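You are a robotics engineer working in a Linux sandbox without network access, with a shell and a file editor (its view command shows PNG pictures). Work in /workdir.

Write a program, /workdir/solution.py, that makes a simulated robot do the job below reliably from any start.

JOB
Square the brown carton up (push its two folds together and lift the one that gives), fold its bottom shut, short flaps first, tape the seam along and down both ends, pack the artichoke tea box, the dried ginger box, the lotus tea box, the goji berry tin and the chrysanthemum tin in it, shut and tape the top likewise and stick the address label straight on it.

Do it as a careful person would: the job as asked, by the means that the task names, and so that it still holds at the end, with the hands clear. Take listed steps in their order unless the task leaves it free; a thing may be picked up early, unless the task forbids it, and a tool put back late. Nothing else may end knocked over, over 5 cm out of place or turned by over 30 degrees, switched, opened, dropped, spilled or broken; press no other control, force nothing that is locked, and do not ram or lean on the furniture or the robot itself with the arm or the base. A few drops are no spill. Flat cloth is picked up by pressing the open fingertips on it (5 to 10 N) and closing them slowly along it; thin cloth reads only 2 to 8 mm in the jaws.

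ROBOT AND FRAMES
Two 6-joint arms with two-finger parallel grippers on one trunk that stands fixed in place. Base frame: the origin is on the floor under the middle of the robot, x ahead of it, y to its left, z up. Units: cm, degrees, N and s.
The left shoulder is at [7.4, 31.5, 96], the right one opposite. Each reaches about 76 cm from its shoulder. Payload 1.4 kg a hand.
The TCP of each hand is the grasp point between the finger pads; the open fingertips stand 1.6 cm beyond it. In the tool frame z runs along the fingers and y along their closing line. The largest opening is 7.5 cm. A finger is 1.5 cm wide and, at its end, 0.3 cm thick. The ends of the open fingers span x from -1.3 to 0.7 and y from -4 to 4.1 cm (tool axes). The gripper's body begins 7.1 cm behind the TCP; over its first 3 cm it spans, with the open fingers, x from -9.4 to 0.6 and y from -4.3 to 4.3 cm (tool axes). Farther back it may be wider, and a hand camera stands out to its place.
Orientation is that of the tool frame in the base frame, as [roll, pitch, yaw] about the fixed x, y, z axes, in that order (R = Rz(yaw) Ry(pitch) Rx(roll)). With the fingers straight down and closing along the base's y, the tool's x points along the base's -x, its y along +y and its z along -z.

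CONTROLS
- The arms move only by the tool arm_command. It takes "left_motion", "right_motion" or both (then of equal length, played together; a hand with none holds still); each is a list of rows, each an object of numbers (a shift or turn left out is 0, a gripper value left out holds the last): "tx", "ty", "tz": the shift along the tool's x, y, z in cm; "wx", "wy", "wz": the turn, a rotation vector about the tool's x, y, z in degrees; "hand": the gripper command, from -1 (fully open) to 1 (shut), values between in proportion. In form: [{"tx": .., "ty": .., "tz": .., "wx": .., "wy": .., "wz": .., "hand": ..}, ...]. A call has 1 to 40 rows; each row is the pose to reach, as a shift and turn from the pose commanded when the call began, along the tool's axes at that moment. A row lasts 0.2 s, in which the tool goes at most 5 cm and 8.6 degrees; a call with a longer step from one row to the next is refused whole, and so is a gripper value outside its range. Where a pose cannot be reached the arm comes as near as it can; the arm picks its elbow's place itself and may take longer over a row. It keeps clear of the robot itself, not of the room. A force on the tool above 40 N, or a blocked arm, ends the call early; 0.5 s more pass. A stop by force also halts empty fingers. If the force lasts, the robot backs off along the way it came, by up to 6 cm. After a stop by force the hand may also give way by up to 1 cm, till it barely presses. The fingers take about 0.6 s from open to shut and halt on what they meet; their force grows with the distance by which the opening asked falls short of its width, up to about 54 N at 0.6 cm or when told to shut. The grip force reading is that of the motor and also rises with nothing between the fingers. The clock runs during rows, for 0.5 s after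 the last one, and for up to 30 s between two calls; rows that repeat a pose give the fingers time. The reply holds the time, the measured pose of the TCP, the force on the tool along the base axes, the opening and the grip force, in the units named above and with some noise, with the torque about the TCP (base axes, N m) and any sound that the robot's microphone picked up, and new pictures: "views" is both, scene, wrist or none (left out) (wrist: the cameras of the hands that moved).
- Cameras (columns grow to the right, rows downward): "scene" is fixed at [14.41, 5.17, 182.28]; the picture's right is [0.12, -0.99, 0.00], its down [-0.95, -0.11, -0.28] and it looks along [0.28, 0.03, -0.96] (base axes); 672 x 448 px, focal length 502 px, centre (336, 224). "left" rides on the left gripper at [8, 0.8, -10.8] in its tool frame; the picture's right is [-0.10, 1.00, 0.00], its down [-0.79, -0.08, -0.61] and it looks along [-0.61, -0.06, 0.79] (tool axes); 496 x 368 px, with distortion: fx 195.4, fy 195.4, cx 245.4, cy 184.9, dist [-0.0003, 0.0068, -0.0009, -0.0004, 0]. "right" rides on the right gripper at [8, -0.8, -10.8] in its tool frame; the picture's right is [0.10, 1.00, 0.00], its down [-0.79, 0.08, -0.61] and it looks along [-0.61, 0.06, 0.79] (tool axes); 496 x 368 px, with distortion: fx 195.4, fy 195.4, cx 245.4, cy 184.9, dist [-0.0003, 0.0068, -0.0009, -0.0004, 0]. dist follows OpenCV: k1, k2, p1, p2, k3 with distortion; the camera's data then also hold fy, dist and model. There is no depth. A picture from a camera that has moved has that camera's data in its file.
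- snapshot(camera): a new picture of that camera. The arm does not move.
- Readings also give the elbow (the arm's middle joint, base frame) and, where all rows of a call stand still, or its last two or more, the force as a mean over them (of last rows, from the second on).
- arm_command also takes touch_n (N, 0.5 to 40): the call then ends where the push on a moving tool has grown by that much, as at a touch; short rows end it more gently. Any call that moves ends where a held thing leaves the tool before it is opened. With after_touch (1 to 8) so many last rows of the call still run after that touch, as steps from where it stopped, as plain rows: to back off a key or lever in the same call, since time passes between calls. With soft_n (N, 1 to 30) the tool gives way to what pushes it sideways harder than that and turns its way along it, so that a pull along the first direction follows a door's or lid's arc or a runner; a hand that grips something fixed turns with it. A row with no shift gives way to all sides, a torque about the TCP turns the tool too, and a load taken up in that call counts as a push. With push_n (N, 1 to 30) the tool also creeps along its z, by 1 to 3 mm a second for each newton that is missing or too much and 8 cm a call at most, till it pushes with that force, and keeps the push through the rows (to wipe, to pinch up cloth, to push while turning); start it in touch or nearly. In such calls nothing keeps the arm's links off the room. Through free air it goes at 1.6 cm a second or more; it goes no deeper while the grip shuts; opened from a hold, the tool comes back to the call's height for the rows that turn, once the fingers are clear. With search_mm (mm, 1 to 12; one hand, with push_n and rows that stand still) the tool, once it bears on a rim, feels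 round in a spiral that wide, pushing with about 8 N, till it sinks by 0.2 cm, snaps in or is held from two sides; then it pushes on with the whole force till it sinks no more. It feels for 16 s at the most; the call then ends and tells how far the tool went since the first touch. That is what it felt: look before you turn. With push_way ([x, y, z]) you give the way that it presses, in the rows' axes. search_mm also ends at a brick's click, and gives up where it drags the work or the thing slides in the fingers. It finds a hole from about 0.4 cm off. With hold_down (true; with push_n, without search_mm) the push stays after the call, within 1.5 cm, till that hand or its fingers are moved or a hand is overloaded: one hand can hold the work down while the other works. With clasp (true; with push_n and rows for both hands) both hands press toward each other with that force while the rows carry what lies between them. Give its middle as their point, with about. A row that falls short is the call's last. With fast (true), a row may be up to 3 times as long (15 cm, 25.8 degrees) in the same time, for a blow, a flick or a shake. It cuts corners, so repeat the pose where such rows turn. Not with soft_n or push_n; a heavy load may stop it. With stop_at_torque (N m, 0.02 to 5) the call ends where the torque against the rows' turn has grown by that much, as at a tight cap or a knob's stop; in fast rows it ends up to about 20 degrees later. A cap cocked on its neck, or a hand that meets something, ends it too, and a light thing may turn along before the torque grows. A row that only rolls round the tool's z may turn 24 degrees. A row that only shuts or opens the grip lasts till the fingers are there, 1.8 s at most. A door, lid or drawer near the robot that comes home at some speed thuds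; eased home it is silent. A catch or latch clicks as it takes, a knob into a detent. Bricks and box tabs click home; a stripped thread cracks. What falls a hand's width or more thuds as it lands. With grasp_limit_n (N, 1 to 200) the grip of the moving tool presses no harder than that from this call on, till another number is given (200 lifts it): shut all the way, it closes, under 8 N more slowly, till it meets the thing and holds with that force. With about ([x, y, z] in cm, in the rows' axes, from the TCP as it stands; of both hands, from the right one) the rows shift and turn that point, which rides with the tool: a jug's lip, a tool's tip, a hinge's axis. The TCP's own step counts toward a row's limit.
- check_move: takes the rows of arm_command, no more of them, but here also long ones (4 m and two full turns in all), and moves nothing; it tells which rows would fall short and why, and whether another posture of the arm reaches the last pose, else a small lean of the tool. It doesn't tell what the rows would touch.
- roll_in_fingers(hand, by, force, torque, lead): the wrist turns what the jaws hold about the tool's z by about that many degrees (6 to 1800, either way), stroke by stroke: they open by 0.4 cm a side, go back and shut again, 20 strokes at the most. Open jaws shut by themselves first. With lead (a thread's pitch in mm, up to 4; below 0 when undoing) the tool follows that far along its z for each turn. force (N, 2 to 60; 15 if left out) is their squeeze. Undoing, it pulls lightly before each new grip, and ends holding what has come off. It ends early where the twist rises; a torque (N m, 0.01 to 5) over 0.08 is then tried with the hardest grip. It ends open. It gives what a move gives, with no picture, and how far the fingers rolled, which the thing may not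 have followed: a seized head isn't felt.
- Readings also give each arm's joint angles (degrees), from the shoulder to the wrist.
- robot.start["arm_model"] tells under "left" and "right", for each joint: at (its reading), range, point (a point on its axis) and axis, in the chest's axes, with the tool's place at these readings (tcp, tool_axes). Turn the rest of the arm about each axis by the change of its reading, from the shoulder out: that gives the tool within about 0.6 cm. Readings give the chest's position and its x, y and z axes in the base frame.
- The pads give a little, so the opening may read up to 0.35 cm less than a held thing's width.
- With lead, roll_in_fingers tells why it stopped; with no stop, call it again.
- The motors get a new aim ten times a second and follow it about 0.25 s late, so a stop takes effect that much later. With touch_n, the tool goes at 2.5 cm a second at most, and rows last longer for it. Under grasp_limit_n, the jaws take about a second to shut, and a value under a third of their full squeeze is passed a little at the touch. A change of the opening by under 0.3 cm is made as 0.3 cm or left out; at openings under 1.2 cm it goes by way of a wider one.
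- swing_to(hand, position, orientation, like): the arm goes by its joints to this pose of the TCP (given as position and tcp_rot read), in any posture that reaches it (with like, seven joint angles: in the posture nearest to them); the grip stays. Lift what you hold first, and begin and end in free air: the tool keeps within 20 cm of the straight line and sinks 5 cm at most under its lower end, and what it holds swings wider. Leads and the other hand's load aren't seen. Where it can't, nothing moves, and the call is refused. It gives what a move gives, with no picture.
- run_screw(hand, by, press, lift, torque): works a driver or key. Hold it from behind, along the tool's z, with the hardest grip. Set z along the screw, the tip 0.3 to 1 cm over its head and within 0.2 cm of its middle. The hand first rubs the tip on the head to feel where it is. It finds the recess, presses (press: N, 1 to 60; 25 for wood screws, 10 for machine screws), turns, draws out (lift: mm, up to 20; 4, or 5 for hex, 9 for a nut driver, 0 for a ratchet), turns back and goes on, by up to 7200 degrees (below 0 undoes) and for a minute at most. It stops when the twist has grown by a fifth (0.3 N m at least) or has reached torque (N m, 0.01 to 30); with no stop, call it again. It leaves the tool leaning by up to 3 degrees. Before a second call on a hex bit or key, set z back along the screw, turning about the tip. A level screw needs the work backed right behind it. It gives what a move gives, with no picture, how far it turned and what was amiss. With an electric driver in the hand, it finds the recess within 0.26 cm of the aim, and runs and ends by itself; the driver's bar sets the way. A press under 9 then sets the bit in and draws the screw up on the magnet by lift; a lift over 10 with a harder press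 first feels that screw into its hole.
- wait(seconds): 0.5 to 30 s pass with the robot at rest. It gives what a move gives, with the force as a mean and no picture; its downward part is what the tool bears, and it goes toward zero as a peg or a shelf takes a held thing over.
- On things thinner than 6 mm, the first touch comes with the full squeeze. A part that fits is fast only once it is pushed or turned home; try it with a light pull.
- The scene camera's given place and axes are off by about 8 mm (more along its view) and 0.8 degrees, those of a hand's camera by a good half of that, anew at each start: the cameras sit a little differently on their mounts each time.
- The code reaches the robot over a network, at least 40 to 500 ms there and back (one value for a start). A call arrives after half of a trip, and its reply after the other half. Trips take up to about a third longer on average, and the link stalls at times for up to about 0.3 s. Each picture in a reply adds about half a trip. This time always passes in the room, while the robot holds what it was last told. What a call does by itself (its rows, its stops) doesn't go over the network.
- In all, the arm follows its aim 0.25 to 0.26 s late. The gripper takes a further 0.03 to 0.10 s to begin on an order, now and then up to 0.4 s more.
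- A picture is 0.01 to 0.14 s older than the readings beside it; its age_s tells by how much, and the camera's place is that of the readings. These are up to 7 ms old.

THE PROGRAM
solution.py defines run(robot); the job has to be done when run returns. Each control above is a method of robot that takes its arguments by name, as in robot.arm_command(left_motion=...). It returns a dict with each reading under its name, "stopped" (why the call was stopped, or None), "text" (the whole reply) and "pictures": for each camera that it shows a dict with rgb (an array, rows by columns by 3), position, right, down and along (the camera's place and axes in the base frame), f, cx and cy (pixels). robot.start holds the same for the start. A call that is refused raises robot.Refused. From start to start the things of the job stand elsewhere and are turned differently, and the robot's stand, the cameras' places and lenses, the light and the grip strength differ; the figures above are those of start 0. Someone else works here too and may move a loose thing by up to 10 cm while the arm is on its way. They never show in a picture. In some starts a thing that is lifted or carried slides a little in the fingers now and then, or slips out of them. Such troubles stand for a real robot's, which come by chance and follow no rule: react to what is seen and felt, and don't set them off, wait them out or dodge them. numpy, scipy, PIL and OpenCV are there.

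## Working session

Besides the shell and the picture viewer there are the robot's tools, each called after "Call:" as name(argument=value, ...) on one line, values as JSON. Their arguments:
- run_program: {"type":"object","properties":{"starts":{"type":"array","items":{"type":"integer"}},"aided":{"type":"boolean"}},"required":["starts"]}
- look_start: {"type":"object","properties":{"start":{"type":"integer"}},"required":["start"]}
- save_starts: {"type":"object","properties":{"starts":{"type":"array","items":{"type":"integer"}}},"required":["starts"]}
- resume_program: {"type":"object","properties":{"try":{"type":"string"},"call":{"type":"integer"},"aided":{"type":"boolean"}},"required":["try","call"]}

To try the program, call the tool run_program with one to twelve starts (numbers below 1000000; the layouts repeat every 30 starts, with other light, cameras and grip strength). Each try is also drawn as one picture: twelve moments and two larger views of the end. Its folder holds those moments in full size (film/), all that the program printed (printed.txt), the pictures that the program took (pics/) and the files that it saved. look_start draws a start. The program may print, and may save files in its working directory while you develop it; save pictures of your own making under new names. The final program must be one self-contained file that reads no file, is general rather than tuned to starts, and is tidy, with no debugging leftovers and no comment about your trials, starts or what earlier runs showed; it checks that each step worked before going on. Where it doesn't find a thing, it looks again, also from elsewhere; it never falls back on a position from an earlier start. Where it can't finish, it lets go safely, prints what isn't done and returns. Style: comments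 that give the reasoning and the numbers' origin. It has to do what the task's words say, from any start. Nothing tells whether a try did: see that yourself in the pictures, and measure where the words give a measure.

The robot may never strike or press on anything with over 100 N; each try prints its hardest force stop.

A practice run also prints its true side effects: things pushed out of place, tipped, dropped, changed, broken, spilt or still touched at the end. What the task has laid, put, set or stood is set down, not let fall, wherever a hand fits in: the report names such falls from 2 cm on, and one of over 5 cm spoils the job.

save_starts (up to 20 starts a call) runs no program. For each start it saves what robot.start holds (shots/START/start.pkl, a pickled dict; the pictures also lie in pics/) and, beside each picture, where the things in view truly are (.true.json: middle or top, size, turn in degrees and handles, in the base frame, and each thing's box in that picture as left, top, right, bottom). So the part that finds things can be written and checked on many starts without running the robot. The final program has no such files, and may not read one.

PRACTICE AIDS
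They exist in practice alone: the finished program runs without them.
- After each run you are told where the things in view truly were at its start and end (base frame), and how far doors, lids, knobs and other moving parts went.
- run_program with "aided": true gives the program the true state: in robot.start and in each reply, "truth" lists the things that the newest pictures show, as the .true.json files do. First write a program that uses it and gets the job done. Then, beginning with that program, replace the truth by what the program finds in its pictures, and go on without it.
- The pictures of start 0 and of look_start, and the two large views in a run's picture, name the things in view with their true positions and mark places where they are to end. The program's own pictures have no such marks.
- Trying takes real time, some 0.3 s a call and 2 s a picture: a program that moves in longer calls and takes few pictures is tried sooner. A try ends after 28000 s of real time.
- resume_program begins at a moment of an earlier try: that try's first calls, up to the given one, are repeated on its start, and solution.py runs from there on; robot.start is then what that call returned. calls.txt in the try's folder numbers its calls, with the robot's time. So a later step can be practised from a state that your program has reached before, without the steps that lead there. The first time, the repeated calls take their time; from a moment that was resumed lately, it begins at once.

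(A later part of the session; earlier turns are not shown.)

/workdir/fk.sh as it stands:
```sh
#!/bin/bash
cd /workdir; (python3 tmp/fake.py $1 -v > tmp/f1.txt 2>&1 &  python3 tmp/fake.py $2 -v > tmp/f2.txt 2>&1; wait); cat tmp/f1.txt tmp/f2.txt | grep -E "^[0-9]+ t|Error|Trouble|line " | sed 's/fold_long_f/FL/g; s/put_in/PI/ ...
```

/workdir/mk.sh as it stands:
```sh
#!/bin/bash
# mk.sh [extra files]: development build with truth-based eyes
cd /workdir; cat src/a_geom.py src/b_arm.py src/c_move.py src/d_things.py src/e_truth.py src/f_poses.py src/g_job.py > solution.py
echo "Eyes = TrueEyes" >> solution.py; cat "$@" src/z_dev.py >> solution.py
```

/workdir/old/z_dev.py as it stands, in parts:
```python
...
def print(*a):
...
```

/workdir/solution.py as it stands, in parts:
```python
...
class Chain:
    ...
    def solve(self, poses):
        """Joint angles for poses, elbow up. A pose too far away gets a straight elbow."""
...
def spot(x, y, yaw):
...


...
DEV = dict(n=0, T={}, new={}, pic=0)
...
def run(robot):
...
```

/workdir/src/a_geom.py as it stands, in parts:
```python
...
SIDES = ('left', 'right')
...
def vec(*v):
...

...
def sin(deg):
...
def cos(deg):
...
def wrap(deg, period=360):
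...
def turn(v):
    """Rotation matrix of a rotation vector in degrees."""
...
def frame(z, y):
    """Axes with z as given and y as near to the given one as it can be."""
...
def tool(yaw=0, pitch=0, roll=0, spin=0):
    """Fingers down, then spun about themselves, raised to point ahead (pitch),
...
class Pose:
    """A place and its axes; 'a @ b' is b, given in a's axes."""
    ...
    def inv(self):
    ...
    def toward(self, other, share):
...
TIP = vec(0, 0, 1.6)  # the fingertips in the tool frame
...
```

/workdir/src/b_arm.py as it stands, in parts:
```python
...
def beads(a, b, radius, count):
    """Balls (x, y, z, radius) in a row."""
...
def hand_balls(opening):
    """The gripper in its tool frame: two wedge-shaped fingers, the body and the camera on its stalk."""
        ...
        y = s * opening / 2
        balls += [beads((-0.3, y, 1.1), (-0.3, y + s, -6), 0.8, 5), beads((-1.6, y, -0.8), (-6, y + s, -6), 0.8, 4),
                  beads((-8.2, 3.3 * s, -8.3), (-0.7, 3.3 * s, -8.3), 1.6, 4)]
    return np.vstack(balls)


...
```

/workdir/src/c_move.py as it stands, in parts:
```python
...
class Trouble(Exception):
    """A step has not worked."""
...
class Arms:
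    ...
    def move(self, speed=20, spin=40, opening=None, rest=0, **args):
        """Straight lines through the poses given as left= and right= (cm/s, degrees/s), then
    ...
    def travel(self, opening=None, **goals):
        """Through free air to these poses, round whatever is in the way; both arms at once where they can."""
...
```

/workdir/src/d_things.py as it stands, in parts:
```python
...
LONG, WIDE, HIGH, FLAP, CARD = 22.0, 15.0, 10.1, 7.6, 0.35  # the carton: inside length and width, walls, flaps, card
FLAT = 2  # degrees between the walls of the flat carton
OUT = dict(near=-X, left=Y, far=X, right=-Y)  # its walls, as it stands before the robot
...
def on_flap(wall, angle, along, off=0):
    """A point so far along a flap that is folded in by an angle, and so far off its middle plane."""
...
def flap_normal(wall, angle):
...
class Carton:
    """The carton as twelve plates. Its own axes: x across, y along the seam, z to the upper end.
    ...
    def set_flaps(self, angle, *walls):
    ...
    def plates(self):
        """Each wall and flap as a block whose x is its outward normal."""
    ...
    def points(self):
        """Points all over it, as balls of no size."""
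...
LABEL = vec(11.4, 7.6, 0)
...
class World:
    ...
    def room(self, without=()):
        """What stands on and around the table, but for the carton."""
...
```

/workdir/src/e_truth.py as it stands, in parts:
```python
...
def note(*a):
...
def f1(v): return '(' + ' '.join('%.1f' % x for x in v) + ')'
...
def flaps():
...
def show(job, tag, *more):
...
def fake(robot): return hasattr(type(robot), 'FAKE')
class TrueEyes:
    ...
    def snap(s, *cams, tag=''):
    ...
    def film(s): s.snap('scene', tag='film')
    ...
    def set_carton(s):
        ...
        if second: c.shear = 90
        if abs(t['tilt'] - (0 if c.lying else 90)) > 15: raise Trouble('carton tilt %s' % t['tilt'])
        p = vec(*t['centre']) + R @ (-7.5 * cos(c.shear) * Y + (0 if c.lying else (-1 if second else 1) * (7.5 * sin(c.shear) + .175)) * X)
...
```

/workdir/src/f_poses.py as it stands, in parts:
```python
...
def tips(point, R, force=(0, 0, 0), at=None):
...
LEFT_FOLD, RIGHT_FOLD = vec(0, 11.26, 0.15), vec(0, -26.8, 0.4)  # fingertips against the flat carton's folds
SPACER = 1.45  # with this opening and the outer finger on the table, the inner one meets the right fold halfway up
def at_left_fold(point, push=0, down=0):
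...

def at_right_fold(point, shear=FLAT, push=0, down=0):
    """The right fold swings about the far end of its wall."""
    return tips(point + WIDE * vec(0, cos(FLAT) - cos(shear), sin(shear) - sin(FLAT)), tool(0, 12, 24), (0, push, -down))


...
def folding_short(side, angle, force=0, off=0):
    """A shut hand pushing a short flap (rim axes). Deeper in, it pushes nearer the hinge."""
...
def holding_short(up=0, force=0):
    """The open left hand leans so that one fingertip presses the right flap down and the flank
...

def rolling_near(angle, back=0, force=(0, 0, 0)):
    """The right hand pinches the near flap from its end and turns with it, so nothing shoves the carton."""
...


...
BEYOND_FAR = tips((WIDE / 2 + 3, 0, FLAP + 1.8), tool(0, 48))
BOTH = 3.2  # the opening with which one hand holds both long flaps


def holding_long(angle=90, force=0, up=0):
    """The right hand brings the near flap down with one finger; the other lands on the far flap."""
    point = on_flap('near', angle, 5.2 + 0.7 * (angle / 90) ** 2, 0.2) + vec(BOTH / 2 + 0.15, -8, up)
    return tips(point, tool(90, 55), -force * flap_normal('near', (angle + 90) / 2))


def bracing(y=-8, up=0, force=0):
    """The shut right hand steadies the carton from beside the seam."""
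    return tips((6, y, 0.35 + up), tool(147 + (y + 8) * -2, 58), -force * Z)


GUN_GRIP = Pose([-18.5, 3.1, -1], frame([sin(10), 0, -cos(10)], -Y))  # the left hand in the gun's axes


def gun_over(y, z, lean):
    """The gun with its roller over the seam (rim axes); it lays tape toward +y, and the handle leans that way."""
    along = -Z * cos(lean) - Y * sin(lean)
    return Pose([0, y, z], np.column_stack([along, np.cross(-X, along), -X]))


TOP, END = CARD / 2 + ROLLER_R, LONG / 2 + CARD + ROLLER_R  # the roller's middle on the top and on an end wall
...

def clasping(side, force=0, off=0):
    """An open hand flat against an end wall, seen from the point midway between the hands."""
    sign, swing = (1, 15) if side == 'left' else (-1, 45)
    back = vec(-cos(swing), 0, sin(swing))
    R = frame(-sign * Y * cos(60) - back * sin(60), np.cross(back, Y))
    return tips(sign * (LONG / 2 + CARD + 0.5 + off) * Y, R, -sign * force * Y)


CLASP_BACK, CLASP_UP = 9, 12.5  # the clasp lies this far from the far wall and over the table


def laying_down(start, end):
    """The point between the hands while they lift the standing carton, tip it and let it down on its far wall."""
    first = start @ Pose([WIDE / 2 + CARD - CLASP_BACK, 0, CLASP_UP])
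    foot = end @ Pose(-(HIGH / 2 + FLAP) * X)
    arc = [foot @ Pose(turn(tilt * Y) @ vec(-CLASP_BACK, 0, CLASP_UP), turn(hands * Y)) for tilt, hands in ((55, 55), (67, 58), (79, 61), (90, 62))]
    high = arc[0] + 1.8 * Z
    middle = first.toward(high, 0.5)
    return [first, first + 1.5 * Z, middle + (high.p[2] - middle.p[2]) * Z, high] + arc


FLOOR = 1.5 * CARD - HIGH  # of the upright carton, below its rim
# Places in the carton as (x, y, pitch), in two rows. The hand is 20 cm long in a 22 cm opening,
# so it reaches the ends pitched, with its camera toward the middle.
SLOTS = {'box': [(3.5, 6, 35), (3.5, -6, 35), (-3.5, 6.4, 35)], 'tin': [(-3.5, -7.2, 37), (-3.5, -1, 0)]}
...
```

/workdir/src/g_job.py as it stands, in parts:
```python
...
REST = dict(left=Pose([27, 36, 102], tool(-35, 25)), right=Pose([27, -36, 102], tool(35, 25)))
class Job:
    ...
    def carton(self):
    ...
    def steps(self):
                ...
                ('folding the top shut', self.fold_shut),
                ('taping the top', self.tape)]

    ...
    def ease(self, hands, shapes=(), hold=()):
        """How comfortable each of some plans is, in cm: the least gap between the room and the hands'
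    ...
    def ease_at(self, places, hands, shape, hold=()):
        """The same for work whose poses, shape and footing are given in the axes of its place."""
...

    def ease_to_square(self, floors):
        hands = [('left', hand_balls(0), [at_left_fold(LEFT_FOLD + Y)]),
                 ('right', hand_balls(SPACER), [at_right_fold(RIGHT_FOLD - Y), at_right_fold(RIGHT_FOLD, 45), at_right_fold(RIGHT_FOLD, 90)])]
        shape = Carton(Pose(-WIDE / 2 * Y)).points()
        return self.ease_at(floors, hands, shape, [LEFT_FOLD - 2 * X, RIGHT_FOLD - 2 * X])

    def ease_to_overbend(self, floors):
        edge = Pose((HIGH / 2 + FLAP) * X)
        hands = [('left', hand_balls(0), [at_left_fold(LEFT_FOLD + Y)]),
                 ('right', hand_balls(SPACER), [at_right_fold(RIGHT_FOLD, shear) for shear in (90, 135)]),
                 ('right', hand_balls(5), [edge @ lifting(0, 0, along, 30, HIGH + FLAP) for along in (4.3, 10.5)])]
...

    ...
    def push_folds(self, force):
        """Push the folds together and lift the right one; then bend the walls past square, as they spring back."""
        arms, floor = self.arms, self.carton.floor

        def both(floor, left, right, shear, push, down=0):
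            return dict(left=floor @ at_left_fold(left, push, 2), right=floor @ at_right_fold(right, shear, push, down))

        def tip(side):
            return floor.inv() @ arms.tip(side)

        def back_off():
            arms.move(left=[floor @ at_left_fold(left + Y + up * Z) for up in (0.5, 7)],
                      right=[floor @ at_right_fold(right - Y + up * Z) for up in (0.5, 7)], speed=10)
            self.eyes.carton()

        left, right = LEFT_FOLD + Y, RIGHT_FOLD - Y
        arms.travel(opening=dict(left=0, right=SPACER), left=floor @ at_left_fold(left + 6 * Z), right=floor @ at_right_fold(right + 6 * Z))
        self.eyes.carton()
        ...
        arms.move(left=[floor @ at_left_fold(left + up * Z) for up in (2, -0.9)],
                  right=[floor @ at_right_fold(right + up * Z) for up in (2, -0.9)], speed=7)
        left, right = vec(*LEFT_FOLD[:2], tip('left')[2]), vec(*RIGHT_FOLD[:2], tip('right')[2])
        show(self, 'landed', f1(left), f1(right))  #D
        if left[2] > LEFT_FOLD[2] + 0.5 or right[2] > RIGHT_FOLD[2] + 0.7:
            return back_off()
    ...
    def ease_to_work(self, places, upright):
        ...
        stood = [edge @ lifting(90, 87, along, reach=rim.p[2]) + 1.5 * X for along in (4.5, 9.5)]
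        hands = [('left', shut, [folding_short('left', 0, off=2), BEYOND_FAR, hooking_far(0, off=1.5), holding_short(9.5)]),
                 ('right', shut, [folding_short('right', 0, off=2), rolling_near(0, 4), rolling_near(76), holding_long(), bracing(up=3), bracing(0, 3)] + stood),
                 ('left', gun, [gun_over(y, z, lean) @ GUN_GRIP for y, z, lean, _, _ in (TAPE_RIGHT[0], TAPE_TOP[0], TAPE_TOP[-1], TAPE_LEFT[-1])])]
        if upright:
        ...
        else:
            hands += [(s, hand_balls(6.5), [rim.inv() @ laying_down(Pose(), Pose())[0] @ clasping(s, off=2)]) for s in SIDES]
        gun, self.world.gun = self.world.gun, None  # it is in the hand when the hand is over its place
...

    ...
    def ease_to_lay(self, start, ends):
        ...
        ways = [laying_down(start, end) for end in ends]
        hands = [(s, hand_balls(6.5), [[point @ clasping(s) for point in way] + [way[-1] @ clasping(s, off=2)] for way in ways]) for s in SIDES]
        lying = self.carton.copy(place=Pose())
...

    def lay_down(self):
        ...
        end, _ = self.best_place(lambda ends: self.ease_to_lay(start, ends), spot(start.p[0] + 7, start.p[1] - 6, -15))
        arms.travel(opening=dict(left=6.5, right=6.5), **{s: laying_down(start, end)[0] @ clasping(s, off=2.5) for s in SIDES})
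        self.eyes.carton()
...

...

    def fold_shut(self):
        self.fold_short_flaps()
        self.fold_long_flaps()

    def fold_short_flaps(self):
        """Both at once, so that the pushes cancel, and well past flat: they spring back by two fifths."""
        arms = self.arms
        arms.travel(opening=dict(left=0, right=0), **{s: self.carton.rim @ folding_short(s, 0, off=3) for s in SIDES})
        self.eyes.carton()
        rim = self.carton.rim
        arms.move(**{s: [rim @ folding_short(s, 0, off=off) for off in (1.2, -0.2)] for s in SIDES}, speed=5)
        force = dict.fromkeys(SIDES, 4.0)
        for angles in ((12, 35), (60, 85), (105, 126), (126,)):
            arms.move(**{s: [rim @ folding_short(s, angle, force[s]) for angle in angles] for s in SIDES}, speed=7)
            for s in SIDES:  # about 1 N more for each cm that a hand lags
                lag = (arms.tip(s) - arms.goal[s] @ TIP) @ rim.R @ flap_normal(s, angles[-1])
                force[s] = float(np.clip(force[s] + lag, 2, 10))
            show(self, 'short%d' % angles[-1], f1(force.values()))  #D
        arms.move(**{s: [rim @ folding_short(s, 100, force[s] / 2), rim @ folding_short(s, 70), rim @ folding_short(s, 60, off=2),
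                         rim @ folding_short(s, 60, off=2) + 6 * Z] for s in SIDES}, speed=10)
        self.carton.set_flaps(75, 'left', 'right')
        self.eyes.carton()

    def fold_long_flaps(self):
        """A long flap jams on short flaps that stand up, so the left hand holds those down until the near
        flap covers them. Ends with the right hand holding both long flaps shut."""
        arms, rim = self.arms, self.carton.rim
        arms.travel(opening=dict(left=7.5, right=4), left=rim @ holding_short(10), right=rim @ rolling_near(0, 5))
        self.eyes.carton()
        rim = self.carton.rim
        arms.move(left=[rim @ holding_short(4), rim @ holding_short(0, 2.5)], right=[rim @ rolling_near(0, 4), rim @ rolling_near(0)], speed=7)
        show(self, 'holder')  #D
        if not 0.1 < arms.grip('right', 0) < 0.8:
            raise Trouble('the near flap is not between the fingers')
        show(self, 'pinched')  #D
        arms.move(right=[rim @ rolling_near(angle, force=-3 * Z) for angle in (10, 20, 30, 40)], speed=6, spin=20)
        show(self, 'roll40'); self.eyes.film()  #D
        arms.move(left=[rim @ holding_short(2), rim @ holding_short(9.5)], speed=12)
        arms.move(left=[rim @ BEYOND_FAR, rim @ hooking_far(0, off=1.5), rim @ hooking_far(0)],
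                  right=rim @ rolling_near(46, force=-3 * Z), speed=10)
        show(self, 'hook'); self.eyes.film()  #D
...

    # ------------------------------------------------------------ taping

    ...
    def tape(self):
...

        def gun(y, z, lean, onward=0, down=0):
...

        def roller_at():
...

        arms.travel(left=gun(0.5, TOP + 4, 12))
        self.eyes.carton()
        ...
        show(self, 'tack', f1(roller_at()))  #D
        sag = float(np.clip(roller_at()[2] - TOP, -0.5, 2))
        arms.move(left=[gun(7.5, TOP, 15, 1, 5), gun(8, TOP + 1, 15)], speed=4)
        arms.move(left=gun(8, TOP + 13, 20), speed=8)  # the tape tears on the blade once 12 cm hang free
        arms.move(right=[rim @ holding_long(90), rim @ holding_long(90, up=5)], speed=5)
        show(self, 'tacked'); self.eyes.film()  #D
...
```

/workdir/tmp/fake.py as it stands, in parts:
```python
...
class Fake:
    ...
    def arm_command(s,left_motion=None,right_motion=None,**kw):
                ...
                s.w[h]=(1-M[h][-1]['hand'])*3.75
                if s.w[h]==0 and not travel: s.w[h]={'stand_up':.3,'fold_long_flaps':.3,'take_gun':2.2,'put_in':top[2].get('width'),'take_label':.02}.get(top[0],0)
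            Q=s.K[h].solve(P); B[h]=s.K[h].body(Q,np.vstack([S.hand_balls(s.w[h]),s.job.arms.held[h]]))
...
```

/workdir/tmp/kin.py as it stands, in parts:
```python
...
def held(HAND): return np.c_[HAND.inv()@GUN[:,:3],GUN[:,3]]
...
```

```bash
cd /workdir; cat tmp/sub.py; cat > tmp/ed1.py <<'E'
import sys; sys.path.insert(0,'tmp')
from sub import *
sub('src/b_arm.py',
 ("beads((-1.6, y, -0.8), (-6, y + s, -6), 0.8, 4),\n                  beads((-8.2, 3.3 * s, -8.3), (-0.7, 3.3 * s, -8.3), 1.6, 4)]",
  "beads((-1.6, y, -0.8), (-7.6, y + s, -6), 0.8, 5),\n                  beads((-8.2, 3.4 * s, -7.8), (-0.7, 3.3 * s, -8.3), 1.6, 4), [(-7.9, 3.4 * s, -7.6, 2.2)]]"))
P='src/f_poses.py'
sub(P,("def at_right_fold(point, shear=FLAT, push=0, down=0):","def at_right_fold(point, shear=FLAT, push=0, down=0, pitch=12):"),
 ("sin(shear) - sin(FLAT)), tool(0, 12, 24), (0, push, -down))","sin(shear) - sin(FLAT)), tool(0, pitch, 24), (0, push, -down))"))
between(P,"def rolling_near(","def bracing(",'''BOTH = 3.2  # the opening with which one hand holds both long flaps


def rolling(wall, angle, back=0, force=(0, 0, 0), hand=None):
    """A hand that pinches a flap and turns with it, so that nothing shoves the carton: the left one
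    for the short flaps, the right one from the end for the long flaps. If it turns less than the
    flap (hand), it is open and only its outer finger bears on the flap."""
    hand, opening = (angle, CARD) if hand is None else (hand, BOTH)
    upright, along = (tool(90, 52), -(8.9 + back / 2) * Y) if wall in ('near', 'far') else (tool(0, 33), (1 - back / 2) * X)
    face = on_flap(wall, angle, 5.7 + back, CARD / 2 + 0.3 * sin(angle - hand))
    return tips(face - opening / 2 * flap_normal(wall, hand) + along, turn(hand * np.cross(OUT[wall], Z)) @ upright, force)


def pressing(wall, angle=90, force=0):
    return rolling(wall, angle, 0, -force * flap_normal(wall, angle), 0)


def holding_near(up=0, force=0):
    return tips((-2.2, 3, 0.45 + up), tool(0, 50), -force * Z)


''')
between(P,"def clasping(","FLOOR =",'''def clasping(side, force=0, off=0):
    """A fingertip against an end wall, seen from the point midway between the hands."""
    sign, swing = (1, 15) if side == 'left' else (-1, 45)
    back = vec(-cos(swing), 0, sin(swing))
    R = frame(-sign * Y * cos(60) - back * sin(60), np.cross(back, Y))
    return tips(sign * (LONG / 2 + CARD + 0.5 + off) * Y, R, -sign * force * Y)


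# The clasp lies this far from the far wall and over the table: level with the carton's centre of
# gravity and 4.5 cm on this side of it, so that the lifted carton tips away by its own weight.
CLASP_BACK, CLASP_UP = 12.4, 11.6


def laying_down(start, end):
    """The point between the hands while they lift the standing carton, tip it and let it down on its far wall."""
    first = start @ Pose([WIDE / 2 + CARD - CLASP_BACK, 0, CLASP_UP])
    foot = end @ Pose(-(HIGH / 2 + FLAP) * X)
    arc = [foot @ Pose(turn(tilt * Y) @ vec(-CLASP_BACK, 0, CLASP_UP), turn(hands * Y)) for tilt, hands in ((55, 50), (67, 54), (79, 57), (90, 58))]
    high = arc[0] + 1.6 * Z
    middle = first.toward(high, 0.4)
    return [first, first + 1.5 * Z, middle + (high.p[2] - 1.5 - middle.p[2]) * Z, high] + arc


''')
open(P,'a').write('''

# The right hand's ways to pinch the label where it overhangs the feeder, in the label's axes, the most level first.
LABEL_GRIPS = [Pose([0.2 - LABEL[0] / 2, 0, 0], tool(yaw, pitch, 0, 90)) for pitch in (66, 58, 50) for yaw in (0, 12, -12, 24, -24)]
LABEL_PLACE = Pose([3.1, 0, CARD / 2], turn(90 * Z))  # beside the seam and along it (rim axes), as on the instruction board


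def labelling(grip, up):
    """The hand that holds the label's near end so far over its place, while the far end lies there."""
    pitch = math.degrees(math.acos(-grip.R[2, 2]))
    free = LABEL[0] - 1.8
    back = free - math.sqrt(free ** 2 - min(up, 4) ** 2)
    return LABEL_PLACE @ Pose([1.8 - LABEL[0] / 2 + back, 0, 0.3 + up], turn((pitch - 64) * Y)) @ Pose((LABEL[0] / 2 - 1.8) * X) @ grip


def smoothing(along, across, up=0, force=0):
    """The shut left hand on the label."""
    return tips(LABEL_PLACE @ vec(along, across, 0.3 + up), tool(0, 30), -force * Z)
''')
G='src/g_job.py'
sub(G,("('taping the top', self.tape)]","('taping the top', self.tape),\n                ('sticking the label on', self.label)]"))
between(G,"    def ease_to_square(","    def ease_to_overbend(",'''    def ease_to_square(self, floors):
        return np.max([self.ease_to_push(floors, pitch) for pitch in (12, 26)], axis=0)

    def ease_to_push(self, floors, pitch):
        right = [at_right_fold(RIGHT_FOLD - Y * (shear == FLAT), shear, pitch=pitch) for shear in (FLAT, 20, 45, 90)]
        hands = [('left', hand_balls(0), [at_left_fold(LEFT_FOLD + Y)]), ('right', hand_balls(SPACER), right)]
        shape = Carton(Pose(-WIDE / 2 * Y)).points()
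        return self.ease_at(floors, hands, shape, [LEFT_FOLD - 2 * X, RIGHT_FOLD - 2 * X])

''')
sub(G,("""        arms, floor = self.arms, self.carton.floor

        def both(floor, left, right, shear, push, down=0):
            return dict(left=floor @ at_left_fold(left, push, 2), right=floor @ at_right_fold(right, shear, push, down))
""","""        arms, floor = self.arms, self.carton.floor
        pitch = max((12, 19, 26), key=lambda pitch: min(self.ease_to_push([floor], pitch)[0], 2))
        note('pitch', pitch, '%.1f' % self.ease_to_push([floor], pitch)[0])  #D

        def both(floor, left, right, shear, push, down=0):
            return dict(left=floor @ at_left_fold(left, push, 2), right=floor @ at_right_fold(right, shear, push, down, pitch))
"""),
("right=[floor @ at_right_fold(right - Y + up * Z) for up in (0.5, 7)], speed=10)","right=[floor @ at_right_fold(right - Y + up * Z, pitch=pitch) for up in (0.5, 7)], speed=10)"),
("right=floor @ at_right_fold(right + 6 * Z))","right=floor @ at_right_fold(right + 6 * Z, pitch=pitch))"),
("right=[floor @ at_right_fold(right + up * Z) for up in (2, -0.9)], speed=7)","right=[floor @ at_right_fold(right + up * Z, pitch=pitch) for up in (2, -0.9)], speed=4)"),
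("right[2] > RIGHT_FOLD[2] + 0.7:","right[2] > RIGHT_FOLD[2] + 0.6 + 0.7 * sin(pitch):"))
between(G,"        hands = [('left', shut, [folding_short('left', 0, off=2), BEYOND","                 ('left', gun,",'''        hands = [('left', shut, [folding_short('left', 0, off=2), holding_short(9.5), holding_near(), rolling('left', 40), rolling('right', 0, 4)]),
                 ('right', shut, [folding_short('right', 0, off=2), rolling('near', 0, 4), rolling('near', 60), rolling('far', 0, 4), rolling('far', 62),
                                  pressing('far'), bracing(up=3), bracing(0, 3)] + stood),
''')
sub(G,("(s, hand_balls(6.5), [rim.inv() @ laying_down","(s, shut, [rim.inv() @ laying_down"),
("hands = [(s, hand_balls(6.5), [[point","hands = [(s, hand_balls(0), [[point"),
("opening=dict(left=6.5, right=6.5), **{s: laying_down","opening=dict(left=0, right=0), **{s: laying_down"))
between(G,"    def fold_shut(self):","    # ------------------------------------------------------------ taping",'''    def fold_shut(self):
        self.fold_short_flaps()
        self.fold_long_flaps()

    def roll(self, side, wall, angle):
        """From over a flap's edge: pinch it and turn it in."""
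        arms, rim, start = self.arms, self.carton.rim, self.carton.flaps['upper', wall]
        arms.move(**{side: [rim @ rolling(wall, start, back) for back in (4, 0)]}, speed=7)
        if not 0.1 < arms.grip(side, 0) < 0.8:
            raise Trouble('the %s flap is not between the fingers' % wall)
        show(self, 'pinched')  #D
        arms.move(**{side: [rim @ rolling(wall, a, force=-3 * Z) for a in np.linspace(start, angle, 6)[1:]]}, speed=6, spin=24)
        show(self, 'rolled ' + wall); self.eyes.film()  #D

    def lag(self, side, normal):
        """How far a fingertip has stayed behind, along a direction in the carton's axes."""
        return (self.arms.tip(side) - self.arms.goal[side] @ TIP) @ self.carton.rim.R @ normal

    def fold_short_flaps(self):
        """Crease each in the fingers: pushed, a new crease shoves the light carton away. Then push both
        at once, so that the pushes cancel, and well past flat: they spring back by two fifths."""
        arms = self.arms
        for wall in ('right', 'left'):
            arms.travel(opening=dict(left=4, right=0), left=self.carton.rim @ rolling(wall, 0, 5), right=REST['right'])
            self.eyes.carton()
            self.roll('left', wall, 40)
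            arms.move(left=[self.carton.rim @ rolling(wall, angle) for angle in (31, 22)], speed=8, spin=30)
            arms.grip('left', 2.5)
            arms.move(left=self.carton.rim @ rolling(wall, 22, 4.5), speed=10)
            self.carton.set_flaps(20, wall)
        arms.travel(opening=dict(left=0, right=0), **{s: self.carton.rim @ folding_short(s, 20, off=3.5) for s in SIDES})
        self.eyes.carton()
        rim, force, before = self.carton.rim, dict.fromkeys(SIDES, 4.0), 20
        arms.move(**{s: [rim @ folding_short(s, 20, off=off) for off in (1.2, -0.2)] for s in SIDES}, speed=5)
        for angle in (45, 85, 126):
            for _ in range(3):
                arms.move(**{s: [rim @ folding_short(s, a, force[s]) for a in ((before + angle) / 2, angle)] for s in SIDES}, speed=7)
                lags, before = {s: self.lag(s, flap_normal(s, angle)) for s in SIDES}, angle
                force = {s: float(np.clip(force[s] + 1.3 * lags[s], 2, 10)) for s in SIDES}  # the arms give 1 cm to 1.3 N
                show(self, 'short%d' % angle, f1(force.values()))  #D
                if max(lags.values()) < 0.7:
                    break
        arms.move(**{s: [rim @ folding_short(s, 100, force[s] / 2), rim @ folding_short(s, 70), rim @ folding_short(s, 60, off=2),
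                         rim @ folding_short(s, 60, off=2) + 6 * Z] for s in SIDES}, speed=10)
        self.carton.set_flaps(70, 'left', 'right')

    def fold_long_flaps(self):
        """A long flap jams on short flaps that stand up, so the left hand holds those down until the near
        flap lies on them, and then the near flap. Ends with the right hand holding both long flaps shut."""
        arms = self.arms
        arms.travel(opening=dict(left=7.5, right=4), left=self.carton.rim @ holding_short(10), right=self.carton.rim @ rolling('near', 0, 5))
        self.eyes.carton()
        rim = self.carton.rim
        arms.move(left=[rim @ holding_short(4), rim @ holding_short(0, 2.5)], speed=7)
        force = self.fold_long_flap('near', 60, 6.5)
        arms.move(left=[rim @ holding_short(2), rim @ holding_short(5)], speed=10)
        arms.move(left=[rim @ holding_near(4), rim @ holding_near(1.5)], opening=dict(left=0), speed=12)
        arms.move(left=[rim @ holding_near(), rim @ holding_near(0, force + 1)], speed=5)
        arms.move(right=[rim @ pressing('near'), rim @ pressing('near') + 4 * Z, rim @ rolling('far', 20, 5), rim @ rolling('far', 0, 5)],
                  opening=dict(right=4), speed=12)
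        show(self, 'near held'); self.eyes.film()  #D
        self.fold_long_flap('far', 62, force)
        arms.move(left=[rim @ holding_near(), rim @ holding_near(8)], right=rim @ pressing('far', 90, 11), speed=8)
        self.carton.set_flaps(90, *OUT)
        self.eyes.carton()

    def fold_long_flap(self, wall, rolled, force):
        """The hand cannot turn all the way with the flap. It opens and turns back, which brings
        the inner finger out from under it, and pushes it home. Gives the force that this took."""
        arms, rim = self.arms, self.carton.rim
        self.roll('right', wall, rolled)
        arms.move(right=[rim @ rolling(wall, rolled - 12, force=-share * force * flap_normal(wall, rolled), hand=hand)
                         for hand, share in ((rolled - 20, 0.3), (20, 0.5), (0, 0.55))], opening=dict(right=BOTH), speed=8)
        show(self, 'unrolled'); self.eyes.film()  #D
        way = (rolled, 75, 90)
        for _ in range(3):
            arms.move(right=[rim @ pressing(wall, angle, force) for angle in way], speed=6)
            lag, way = self.lag('right', Z), (90,)
            show(self, wall + '90', '%.1f' % force)  #D
            if lag < 0.4:
                return force
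            force = min(force + 0.8 + 1.3 * lag, 11)
        if lag > 1.2:
            raise Trouble('the %s flap does not go down' % wall)
        return force

''')
sub(G,("[rim @ holding_long(90), rim @ holding_long(90, up=5)]","[rim @ pressing('far'), rim @ pressing('far') + 5 * Z]"),
("sag = float(np.clip(roller_at()[2] - TOP, -0.5, 2))","sag = float(np.clip(roller_at()[2] - TOP, -0.5, 2))"))
open(G,'a').write('''
    # ------------------------------------------------------------ the label

    def take_label(self):
        """Gives the hand's pose in the label's axes."""
        arms, world = self.arms, self.world
        blocks = world.room(without=[world.label]) + list(self.carton.plates().values())
        poses = [world.label @ Pose(shift) @ grip for grip in LABEL_GRIPS for shift in (0 * X, -4 * X, 8 * Z - 4 * X)]
        eases = arms.ease('right', poses, blocks, hand_balls(3)).reshape(-1, 3).min(1)
        grip = LABEL_GRIPS[int(np.argmax(np.minimum(eases, 1.5)))]
        note('grasp label', int(np.argmax(np.minimum(eases, 1.5))), 'ease %.1f' % eases.max())  #D
        arms.travel(opening=dict(right=3), left=REST['left'], right=world.label @ Pose(-4 * X) @ grip)
        self.eyes.label()
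        label = world.label
        arms.move(right=[label @ Pose(-3 * X) @ grip, label @ grip], speed=5)
        arms.grip('right', 0)
        show(self, 'label', 'address label'); self.eyes.film()  #D
        arms.move(right=[label @ Pose(shift) @ grip for shift in ((-1.5, 0, 1.5), (-3, 0, 5), (-4, 0, 9))], speed=5)
        show(self, 'peeled', 'address label'); self.eyes.snap('scene', 'right', tag='peeled')  #D
        arms.held['right'] = np.vstack([beads((x, 0, 1), (x, 0, 10), 2, 3) for x in (-2, 2)])
        return grip

    def label(self):
        """The label clings to the lower finger, so the left hand holds it down while that one draws out."""
        arms = self.arms
        grip = self.take_label()
        arms.travel(opening=dict(left=0), left=self.carton.rim @ smoothing(9, 0, 7), right=self.carton.rim @ labelling(grip, 10))
        self.eyes.carton()
        rim = self.carton.rim
        show(self, 'over', 'address label')  #D
        for up in (6, 4, 2, 0):
            arms.move(right=rim @ labelling(grip, up), speed=5)
            show(self, 'down', 'address label'); self.eyes.snap('scene', 'left', tag='label%d' % up)  #D
        arms.move(left=[rim @ smoothing(2.5, 0, 3), rim @ smoothing(2.5, 0), rim @ smoothing(2.5, 0, 0, 6)], speed=6, rest=2)
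        show(self, 'held', 'address label')  #D
        arms.move(right=rim @ labelling(grip, 0.5), opening=dict(right=1.2), rest=2)
        arms.move(right=[rim @ Pose(shift) @ labelling(grip, 0.5) for shift in ((0, -3, 0.2), (0, -6, 1.5), (0, -8, 6))], speed=4)
        arms.held['right'] = np.zeros((0, 4))
        show(self, 'free', 'address label'); self.eyes.snap('scene', 'left', 'right', tag='free')  #D
        arms.travel(right=REST['right'])
        for across, way in ((0, (2.5, -5)), (2.4, (0, 5)), (2.4, (0, -5)), (-2.4, (0, 5)), (-2.4, (0, -5))):
            first, last = way
            arms.move(left=[rim @ smoothing(first, across, 1.5 * bool(across)), rim @ smoothing(first, across, 0, 5), rim @ smoothing(last, across, 0, 5),
                            rim @ smoothing(last, across, 1.5)], speed=6)
        show(self, 'smoothed', 'address label')  #D
        arms.move(left=rim @ smoothing(0, 0, 8))
        arms.travel(**REST)
        self.eyes.snap('scene', 'left', 'right', tag='end')  #D
''')
sub('src/e_truth.py',("if abs(t['tilt'] - (0 if c.lying else 90)) > 15:","if abs(wrap(t['tilt'] - (0 if c.lying else 90), 180)) > 15:"))
sub('tmp/fake.py',("'fold_long_flaps':.3","'roll':.3"))
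E
python3 tmp/ed1.py; ./mk.sh /dev/null; time ./fk.sh 7,17,29,2 18,21,0,19 420
```

```text
def sub(p,*pairs):
    s=open('/workdir/src/'+p).read()
    for a,b in pairs:
        assert a in s,a
        s=s.replace(a,b)
    open('/workdir/src/'+p,'w').write(s)
def between(p,a,b,new):
    s=open('/workdir/src/'+p).read(); i=s.index(a); j=s.index(b,i+1) if b else len(s)
    open('/workdir/src/'+p,'w').write(s[:i]+new+s[j:])
7 t492 E 0.4 1.1 1.7 2.4 2.4 G 0.7 1.6 1.0 1.7 1.1 PF:l.10x10x6=-0.1 PF:r.12x12x8=-0.5 PF:r.11x8x0=-0.4 tape:arms=1.7 PIT:l.j4=3.9 PIT:l.carton=0.6
17 t501 E 0.8 2.4 1.2 2.2 2.0 G 0.4 1.6 1.0 2.0 2.0 PF:l.10x10x6=-0.1 PF:r.11x8x0=0.2 tape:arms=1.7 PI:l.10x10x6=-0.1 PIT:l.j4=3.6
29 t493 E 3.0 3.0 1.8 2.4 2.5 G 0.6 1.6 1.0 2.1 1.5 tape:arms=1.7 PIT:l.j4=4.0
2 t488 E 2.8 2.5 1.8 2.4 2.6 G 0.1 0.1 2.4 2.8 1.4 tape:arms=1.7
18 t504 E 2.3 3.0 0.7 2.4 1.7 G 0.6 2.1 1.1 1.1 -0.5 stand_up:r.j3=1.6 tape:arms=1.7 PIT:l.j3=-3.7 PIT:l.j4=3.8 PI:l.j3=-3.7
21 t482 E 0.8 1.1 1.7 2.4 2.6 G 0.5 1.6 1.0 1.6 1.1 PF:l.10x10x6=-0.1 PF:r.11x8x0=0.4 tape:arms=1.7
0 t494 E 3.0 3.0 1.8 2.4 2.7 G 0.9 1.6 0.9 1.3 1.8 tape:arms=1.7 PIT:l.j4=3.6
19 t490 E 2.8 3.0 1.8 2.4 2.4 G 0.9 1.6 1.0 1.5 1.3 tape:arms=1.7 PIT:l.j4=3.9Traceback (most recent call last):
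  File "/workdir/tmp/ed1.py", line 3, in <module>
    sub('src/b_arm.py',
    ~~~^^^^^^^^^^^^^^^^
     ("beads((-1.6, y, -0.8), (-6, y + s, -6), 0.8, 4),\n                  beads((-8.2, 3.3 * s, -8.3), (-0.7, 3.3 * s, -8.3), 1.6, 4)]",
     ^^^^^^^^^^^^^^^^^^^^^^^^^^^^^^^^^^^^^^^^^^^^^^^^^^^^^^^^^^^^^^^^^^^^^^^^^^^^^^^^^^^^^^^^^^^^^^^^^^^^^^^^^^^^^^^^^^^^^^^^^^^^^^^^^^^^
      "beads((-1.6, y, -0.8), (-7.6, y + s, -6), 0.8, 5),\n                  beads((-8.2, 3.4 * s, -7.8), (-0.7, 3.3 * s, -8.3), 1.6, 4), [(-7.9, 3.4 * s, -7.6, 2.2)]]"))
      ^^^^^^^^^^^^^^^^^^^^^^^^^^^^^^^^^^^^^^^^^^^^^^^^^^^^^^^^^^^^^^^^^^^^^^^^^^^^^^^^^^^^^^^^^^^^^^^^^^^^^^^^^^^^^^^^^^^^^^^^^^^^^^^^^^^^^^^^^^^^^^^^^^^^^^^^^^^^^^^^^^^^
  File "/workdir/tmp/sub.py", line 2, in sub
    s=open('/workdir/src/'+p).read()
      ~~~~^^^^^^^^^^^^^^^^^^^
FileNotFoundError: [Errno 2] No such file or directory: '/workdir/src/src/b_arm.py'

real	0m40.883s
user	1m14.040s
sys	0m2.133s
```

```bash
cd /workdir; sed -i "s#'/workdir/src/'+p#('/workdir/'+p if '/' in p else '/workdir/src/'+p)#g" tmp/sub.py; python3 tmp/ed1.py && ./mk.sh /dev/null && ./fk.sh 7,17,29,2 18,21,0,19 520
```

```text
7 t607 E 0.2 0.8 0.4 1.7 2.6 G 0.7 1.6 1.0 1.7 1.6 2.4 PFT:r.24x84x5=0.4 PF:l.10x10x6=-0.1 PF:r.24x84x5=0.4 PF:r.12x12x8=-0.8 PF:r.11x8x0=-0.5 PF:l.5x5x4=0.2 tape:arms=0.7 tape:r.j4=3.5 lay_downT:r.24x84x5=0.3 PIT:l.carton=-0.4 take_label:r.11x8x0=-0.9 label:arms=1.1
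17 t621 E 0.8 2.2 0.5 1.6 2.0 G 0.4 1.6 1.0 2.0 2.0 4.2 PF:l.10x10x6=-0.1 PF:r.11x8x0=0.3 tape:arms=0.7 lay_downT:r.24x84x5=0.2 PI:l.10x10x6=-0.1 PIT:l.j4=3.8 PIT:l.j3=3.2 take_label:r.11x8x0=-1.0 label:arms=0.9
29 t611 E 3.0 3.0 0.8 2.1 2.6 G 0.6 1.6 1.0 2.1 1.5 5.6 tape:arms=0.7 PIT:l.j4=4.0 take_label:r.11x8x0=-1.0 label:arms=1.6
2 t605 E 2.8 2.2 0.8 2.1 2.8 G 0.1 0.1 2.4 2.6 1.4 4.2 drag_into_p:r.11x8x0=0.5 tape:arms=0.7 PIT:l.carton=0.3 take_label:r.11x8x0=-1.0 label:arms=1.0
18 t623 E 2.3 2.9 0.8 2.1 1.7 G 0.6 2.1 1.1 1.1 -0.5 3.9 tape:arms=0.7 PIT:l.j3=-3.7 PIT:l.j4=3.8 PI:l.j3=-3.7 take_label:r.11x8x0=-1.0 label:arms=1.6
21 t595 E 0.8 0.8 0.4 1.8 3.0 G 0.5 1.6 1.0 1.6 1.2 1.2 PF:l.10x10x6=0.0 PF:r.11x8x0=0.4 tape:arms=0.7 tape:r.j4=3.5 lay_downT:r.24x84x5=0.3 PIT:l.carton=0.6 take_label:r.11x8x0=-0.8 label:arms=1.0
0 t612 E 3.0 3.0 0.8 2.0 2.9 G 0.9 1.6 0.9 1.3 1.8 5.7 tape:arms=0.7 PIT:l.j4=3.6 take_label:r.11x8x0=-1.0 label:arms=1.6
19 t610 E 2.7 3.0 0.8 2.1 2.5 G 0.9 1.6 1.0 1.5 1.3 2.8 tape:arms=0.7 PIT:l.j4=3.9 take_label:r.11x8x0=-0.9 label:arms=1.7
```

```bash
cd /workdir; awk '/== 3/,/== 6/' tmp/f2.txt | grep -E 'CLEAR' | awk '{$1="";$2="";print}' | sort | uniq -c | sort -rn | head -14; grep -h 'label:' tmp/f2.txt | head -12 | cut -c1-100; cat > tmp/w5.py <<'E'
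import sys; sys.argv=['x']; sys.path.insert(0,'/workdir/tmp')
from fake import *
for n in (29,21):
    f=Fake(n); S.STOP=1; S.DEV.update(n=0,T={}); S.run(f); J=f.job
    pl=S.spot(42.5+(n==21)*-1,3,-41)
    c=S.Carton(pl,lying=False,shear=90); rim=c.rim
    for s,name,p in [('left',k,eval('S.'+k)) for k in ("folding_short('left',0,off=2)","holding_short(9.5)","holding_near()","rolling('left',40)","rolling('left',0,5)","rolling('right',0,5)","rolling('right',40)")]+[('right',k,eval('S.'+k)) for k in ("rolling('near',0,4)","rolling('near',60)","rolling('far',0,4)","rolling('far',62)","pressing('far')","pressing('near',60)")]:
        q=J.arms.chain[s].solve([rim@p])[0]
        print(n,s,name,q.round(0),'%.1f'%J.arms.ease(s,[rim@p],J.world.room(),S.hand_balls(0))[0])
E
python3 tmp/w5.py; grep -n "" solution.py | sed -n '/def tape(/,/def pack/p' | grep -E "^[0-9]+: +arms.move" | cut -c1-110
```

```text
      4   CLEAR tape:1237 arms=0.7
      4   CLEAR tape:1234 arms=2.2
      4   CLEAR tape:1234 arms=2.0
      4   CLEAR tape:1228 arms=2.1
      4   CLEAR tape:1215T arms=2.8
      3   CLEAR tape:1234 arms=1.0
      3   CLEAR tape:1221 arms=2.0
      2   CLEAR tape:1218 arms=1.4
      2   CLEAR tape:1218 arms=1.3
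      1   CLEAR tape:1234 arms=0.9
      1   CLEAR tape:1225 r j4=3.5
      1   CLEAR tape:1221 arms=2.1
      1   CLEAR lay_down:1076T r 24x84x5=0.3
   >> 376  CLEAR take_label:1310 r 11x8x0=-1.0
   >> 379  CLEAR label:1319T arms=2.6
   >> 395  CLEAR label:1326 arms=1.9
   >> 396  CLEAR label:1328 arms=1.6
   >> 397  CLEAR label:1329 arms=2.0
18 t623 E 2.3 2.9 0.8 2.1 1.7 G 0.6 2.1 1.1 1.1 -0.5 3.9 tapeT:arms=2.8 tape:arms=0.7 put_in:l.10x10
   >> 376  CLEAR take_label:1310 r 11x8x0=-0.8
   >> 379  CLEAR label:1319T arms=2.4
   >> 383  CLEAR label:1324 arms=2.9
   >> 395  CLEAR label:1326 arms=1.4
   >> 396  CLEAR label:1328 arms=1.0
   >> 397  CLEAR label:1329 arms=1.5
29 left folding_short('left',0,off=2) [ 10.  37.  59.  63.  57. -19.] 3.2
29 left holding_short(9.5) [28. 29. 68. 53. 62.  2.] 4.4
29 left holding_near() [ 29.   4. 124.   3.  81.  -8.] 6.4
29 left rolling('left',40) [ 41.  19.  98.  23. 123. -24.] 6.9
29 left rolling('left',0,5) [ 20.  22.  69.  58.  79. -18.] 3.8
29 left rolling('right',0,5) [52. 17. 76. 55. 96. 10.] 4.2
29 left rolling('right',40) [30. 22. 93. 30. 51. 14.] 6.1
29 right rolling('near',0,4) [ 53. -15. 120.  22.  93.   2.] 6.8
29 right rolling('near',60) [ 20.  10. 132. -16.  32.  34.] 3.7
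29 right rolling('far',0,4) [ 22.  -7. 113.  25.  69. -18.] 7.7
29 right rolling('far',62) [ 58.   5. 145. -37. 131. -52.] 3.8
29 right pressing('far') [ 37.  -3. 133.  -1.  80.  -8.] 5.3
29 right pressing('near',60) [ 40.  -7. 129.   6.  83.  -6.] 5.8
21 left folding_short('left',0,off=2) [ 10.  34.  63.  61.  57. -18.] 3.4
21 left holding_short(9.5) [29. 27. 72. 51. 62.  2.] 4.6
21 left holding_near() [ 30.   2. 125.   3.  82.  -7.] 6.2
21 left rolling('left',40) [ 42.  18. 100.  23. 124. -23.] 6.8
21 left rolling('left',0,5) [ 20.  20.  72.  57.  79. -18.] 3.9
21 left rolling('right',0,5) [54. 15. 78. 54. 97. 11.] 4.2
21 left rolling('right',40) [31. 20. 96. 29. 51. 15.] 6.2
21 right rolling('near',0,4) [ 55. -16. 121.  23.  94.   3.] 6.7
21 right rolling('near',60) [ 20.   9. 134. -18.  32.  34.] 3.8
21 right rolling('far',0,4) [ 22.  -9. 115.  25.  69. -17.] 7.5
21 right rolling('far',62) [ 60.   4. 146. -37. 133. -51.] 3.7
21 right pressing('far') [ 38.  -5. 134.  -1.  81.  -7.] 5.1
21 right pressing('near',60) [ 41.  -8. 130.   6.  84.  -5.] 5.6
1218:        arms.move(left=[gun(0.5, TOP + 1.5, 12), gun(0.5, TOP - 0.3, 12), gun(0.5, TOP, 12, 0, 5)], speed
1221:        arms.move(left=[gun(7.5, TOP, 15, 1, 5), gun(8, TOP + 1, 15)], speed=4)
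1222:        arms.move(left=gun(8, TOP + 13, 20), speed=8)  # the tape tears on the blade once 12 cm hang free
1223:        arms.move(right=[rim @ pressing('far'), rim @ pressing('far') + 5 * Z], speed=5)
1225:        arms.move(right=[rim @ bracing(up=3), rim @ bracing(up=1)], opening=dict(right=0))
1226:        arms.move(right=[rim @ bracing(up=-0.3), rim @ bracing(force=10)], speed=5)
1228:        arms.move(left=[gun(0, TOP + 4, 12), gun(y - 1.5, TOP + 2, lean), gun(y - 1.7, z, lean)], speed=1
1230:        arms.move(left=[gun(y, z, lean), gun(*TAPE_RIGHT[0])], speed=3, rest=2)
1234:            arms.move(left=[gun(y + shift, z, lean, onward, down) for y, z, lean, onward, down in part], 
1237:                arms.move(right=[rim @ bracing(), rim @ bracing(up=1.5), rim @ bracing(0, 1.5), rim @ bra
1240:        arms.move(left=[gun(y + shift + 2.5, z, lean), gun(y + 3, z + 6, 40), gun(y + 2, z + 14, 25)], sp
1242:        arms.move(right=[rim @ bracing(0), rim @ bracing(0, 4)], speed=8)
```

```bash
cd /workdir; cat > tmp/ed2.py <<'E'
import sys; sys.path.insert(0,'tmp')
from sub import *
sub('f_poses.py',("(1, 15) if side == 'left' else (-1, 45)","(1, 18) if side == 'left' else (-1, 55)"),("((55, 50), (67, 54), (79, 57), (90, 58))","((55, 45), (67, 48), (79, 50), (90, 50))"),
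 ("0.3 + up), tool(0, 30), -force * Z)","0.3 + up), tool(0, 30, -12), -force * Z)"))
sub('g_job.py',("gun(0.5, TOP + 4, 12)","gun(1.2, TOP + 4, 12)"),("[gun(0.5, TOP + 1.5, 12), gun(0.5, TOP - 0.3, 12), gun(0.5, TOP, 12, 0, 5)]","[gun(1.2, TOP + 1.5, 12), gun(1.2, TOP - 0.3, 12), gun(1.2, TOP, 12, 0, 5)]"),
 ("[gun(7.5, TOP, 15, 1, 5), gun(8, TOP + 1, 15)]","[gun(8, TOP, 15, 1, 5), gun(8.5, TOP + 1, 15)]"),("gun(8, TOP + 13, 20)","gun(8.5, TOP + 13, 20)"),
 ("[rim @ smoothing(2.5, 0, 3), rim @ smoothing(2.5, 0), rim @ smoothing(2.5, 0, 0, 6)]","[rim @ smoothing(3, 0, 3), rim @ smoothing(3, 0), rim @ smoothing(3, 0, 0, 6)]"),("(0, (2.5, -5))","(0, (3, -5))"))
E
python3 tmp/ed2.py && ./mk.sh /dev/null && ./fk.sh 7,17 18,21 520
```

```text
7 t608 E 0.2 0.8 1.1 2.1 2.5 G 0.7 1.6 1.0 1.7 1.6 2.4 PFT:r.24x84x5=0.4 PF:l.10x10x6=-0.1 PF:r.24x84x5=0.4 PF:r.12x12x8=-0.8 PF:r.11x8x0=-0.5 PF:l.5x5x4=0.2 tape:arms=0.7 lay_downT:r.carton=0.8 PIT:l.carton=-0.5 take_label:r.11x8x0=-0.9 label:arms=1.6
17 t621 E 0.8 2.2 0.7 1.6 1.8 G 0.4 1.6 1.0 2.0 2.0 4.2 PF:l.10x10x6=-0.1 PF:r.11x8x0=0.3 tape:arms=0.7 lay_downT:r.carton=0.8 PI:l.10x10x6=-0.1 PIT:l.j4=3.6 take_label:r.11x8x0=-1.0 label:arms=1.3
18 t624 E 2.3 2.9 1.1 2.4 1.7 G 0.6 2.1 1.1 1.1 -0.5 3.9 tape:arms=0.7 lay_downT:r.carton=0.8 PIT:l.j3=-3.7 PIT:l.j4=3.7 PI:l.j3=-3.7 take_label:r.11x8x0=-1.0
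21 t597 E 0.8 0.8 1.1 2.1 2.9 G 0.5 1.6 1.0 1.6 1.2 1.2 PF:l.10x10x6=0.0 PF:r.11x8x0=0.4 tape:arms=0.7 lay_downT:r.carton=0.8 take_label:r.11x8x0=-0.8 label:arms=1.5
```

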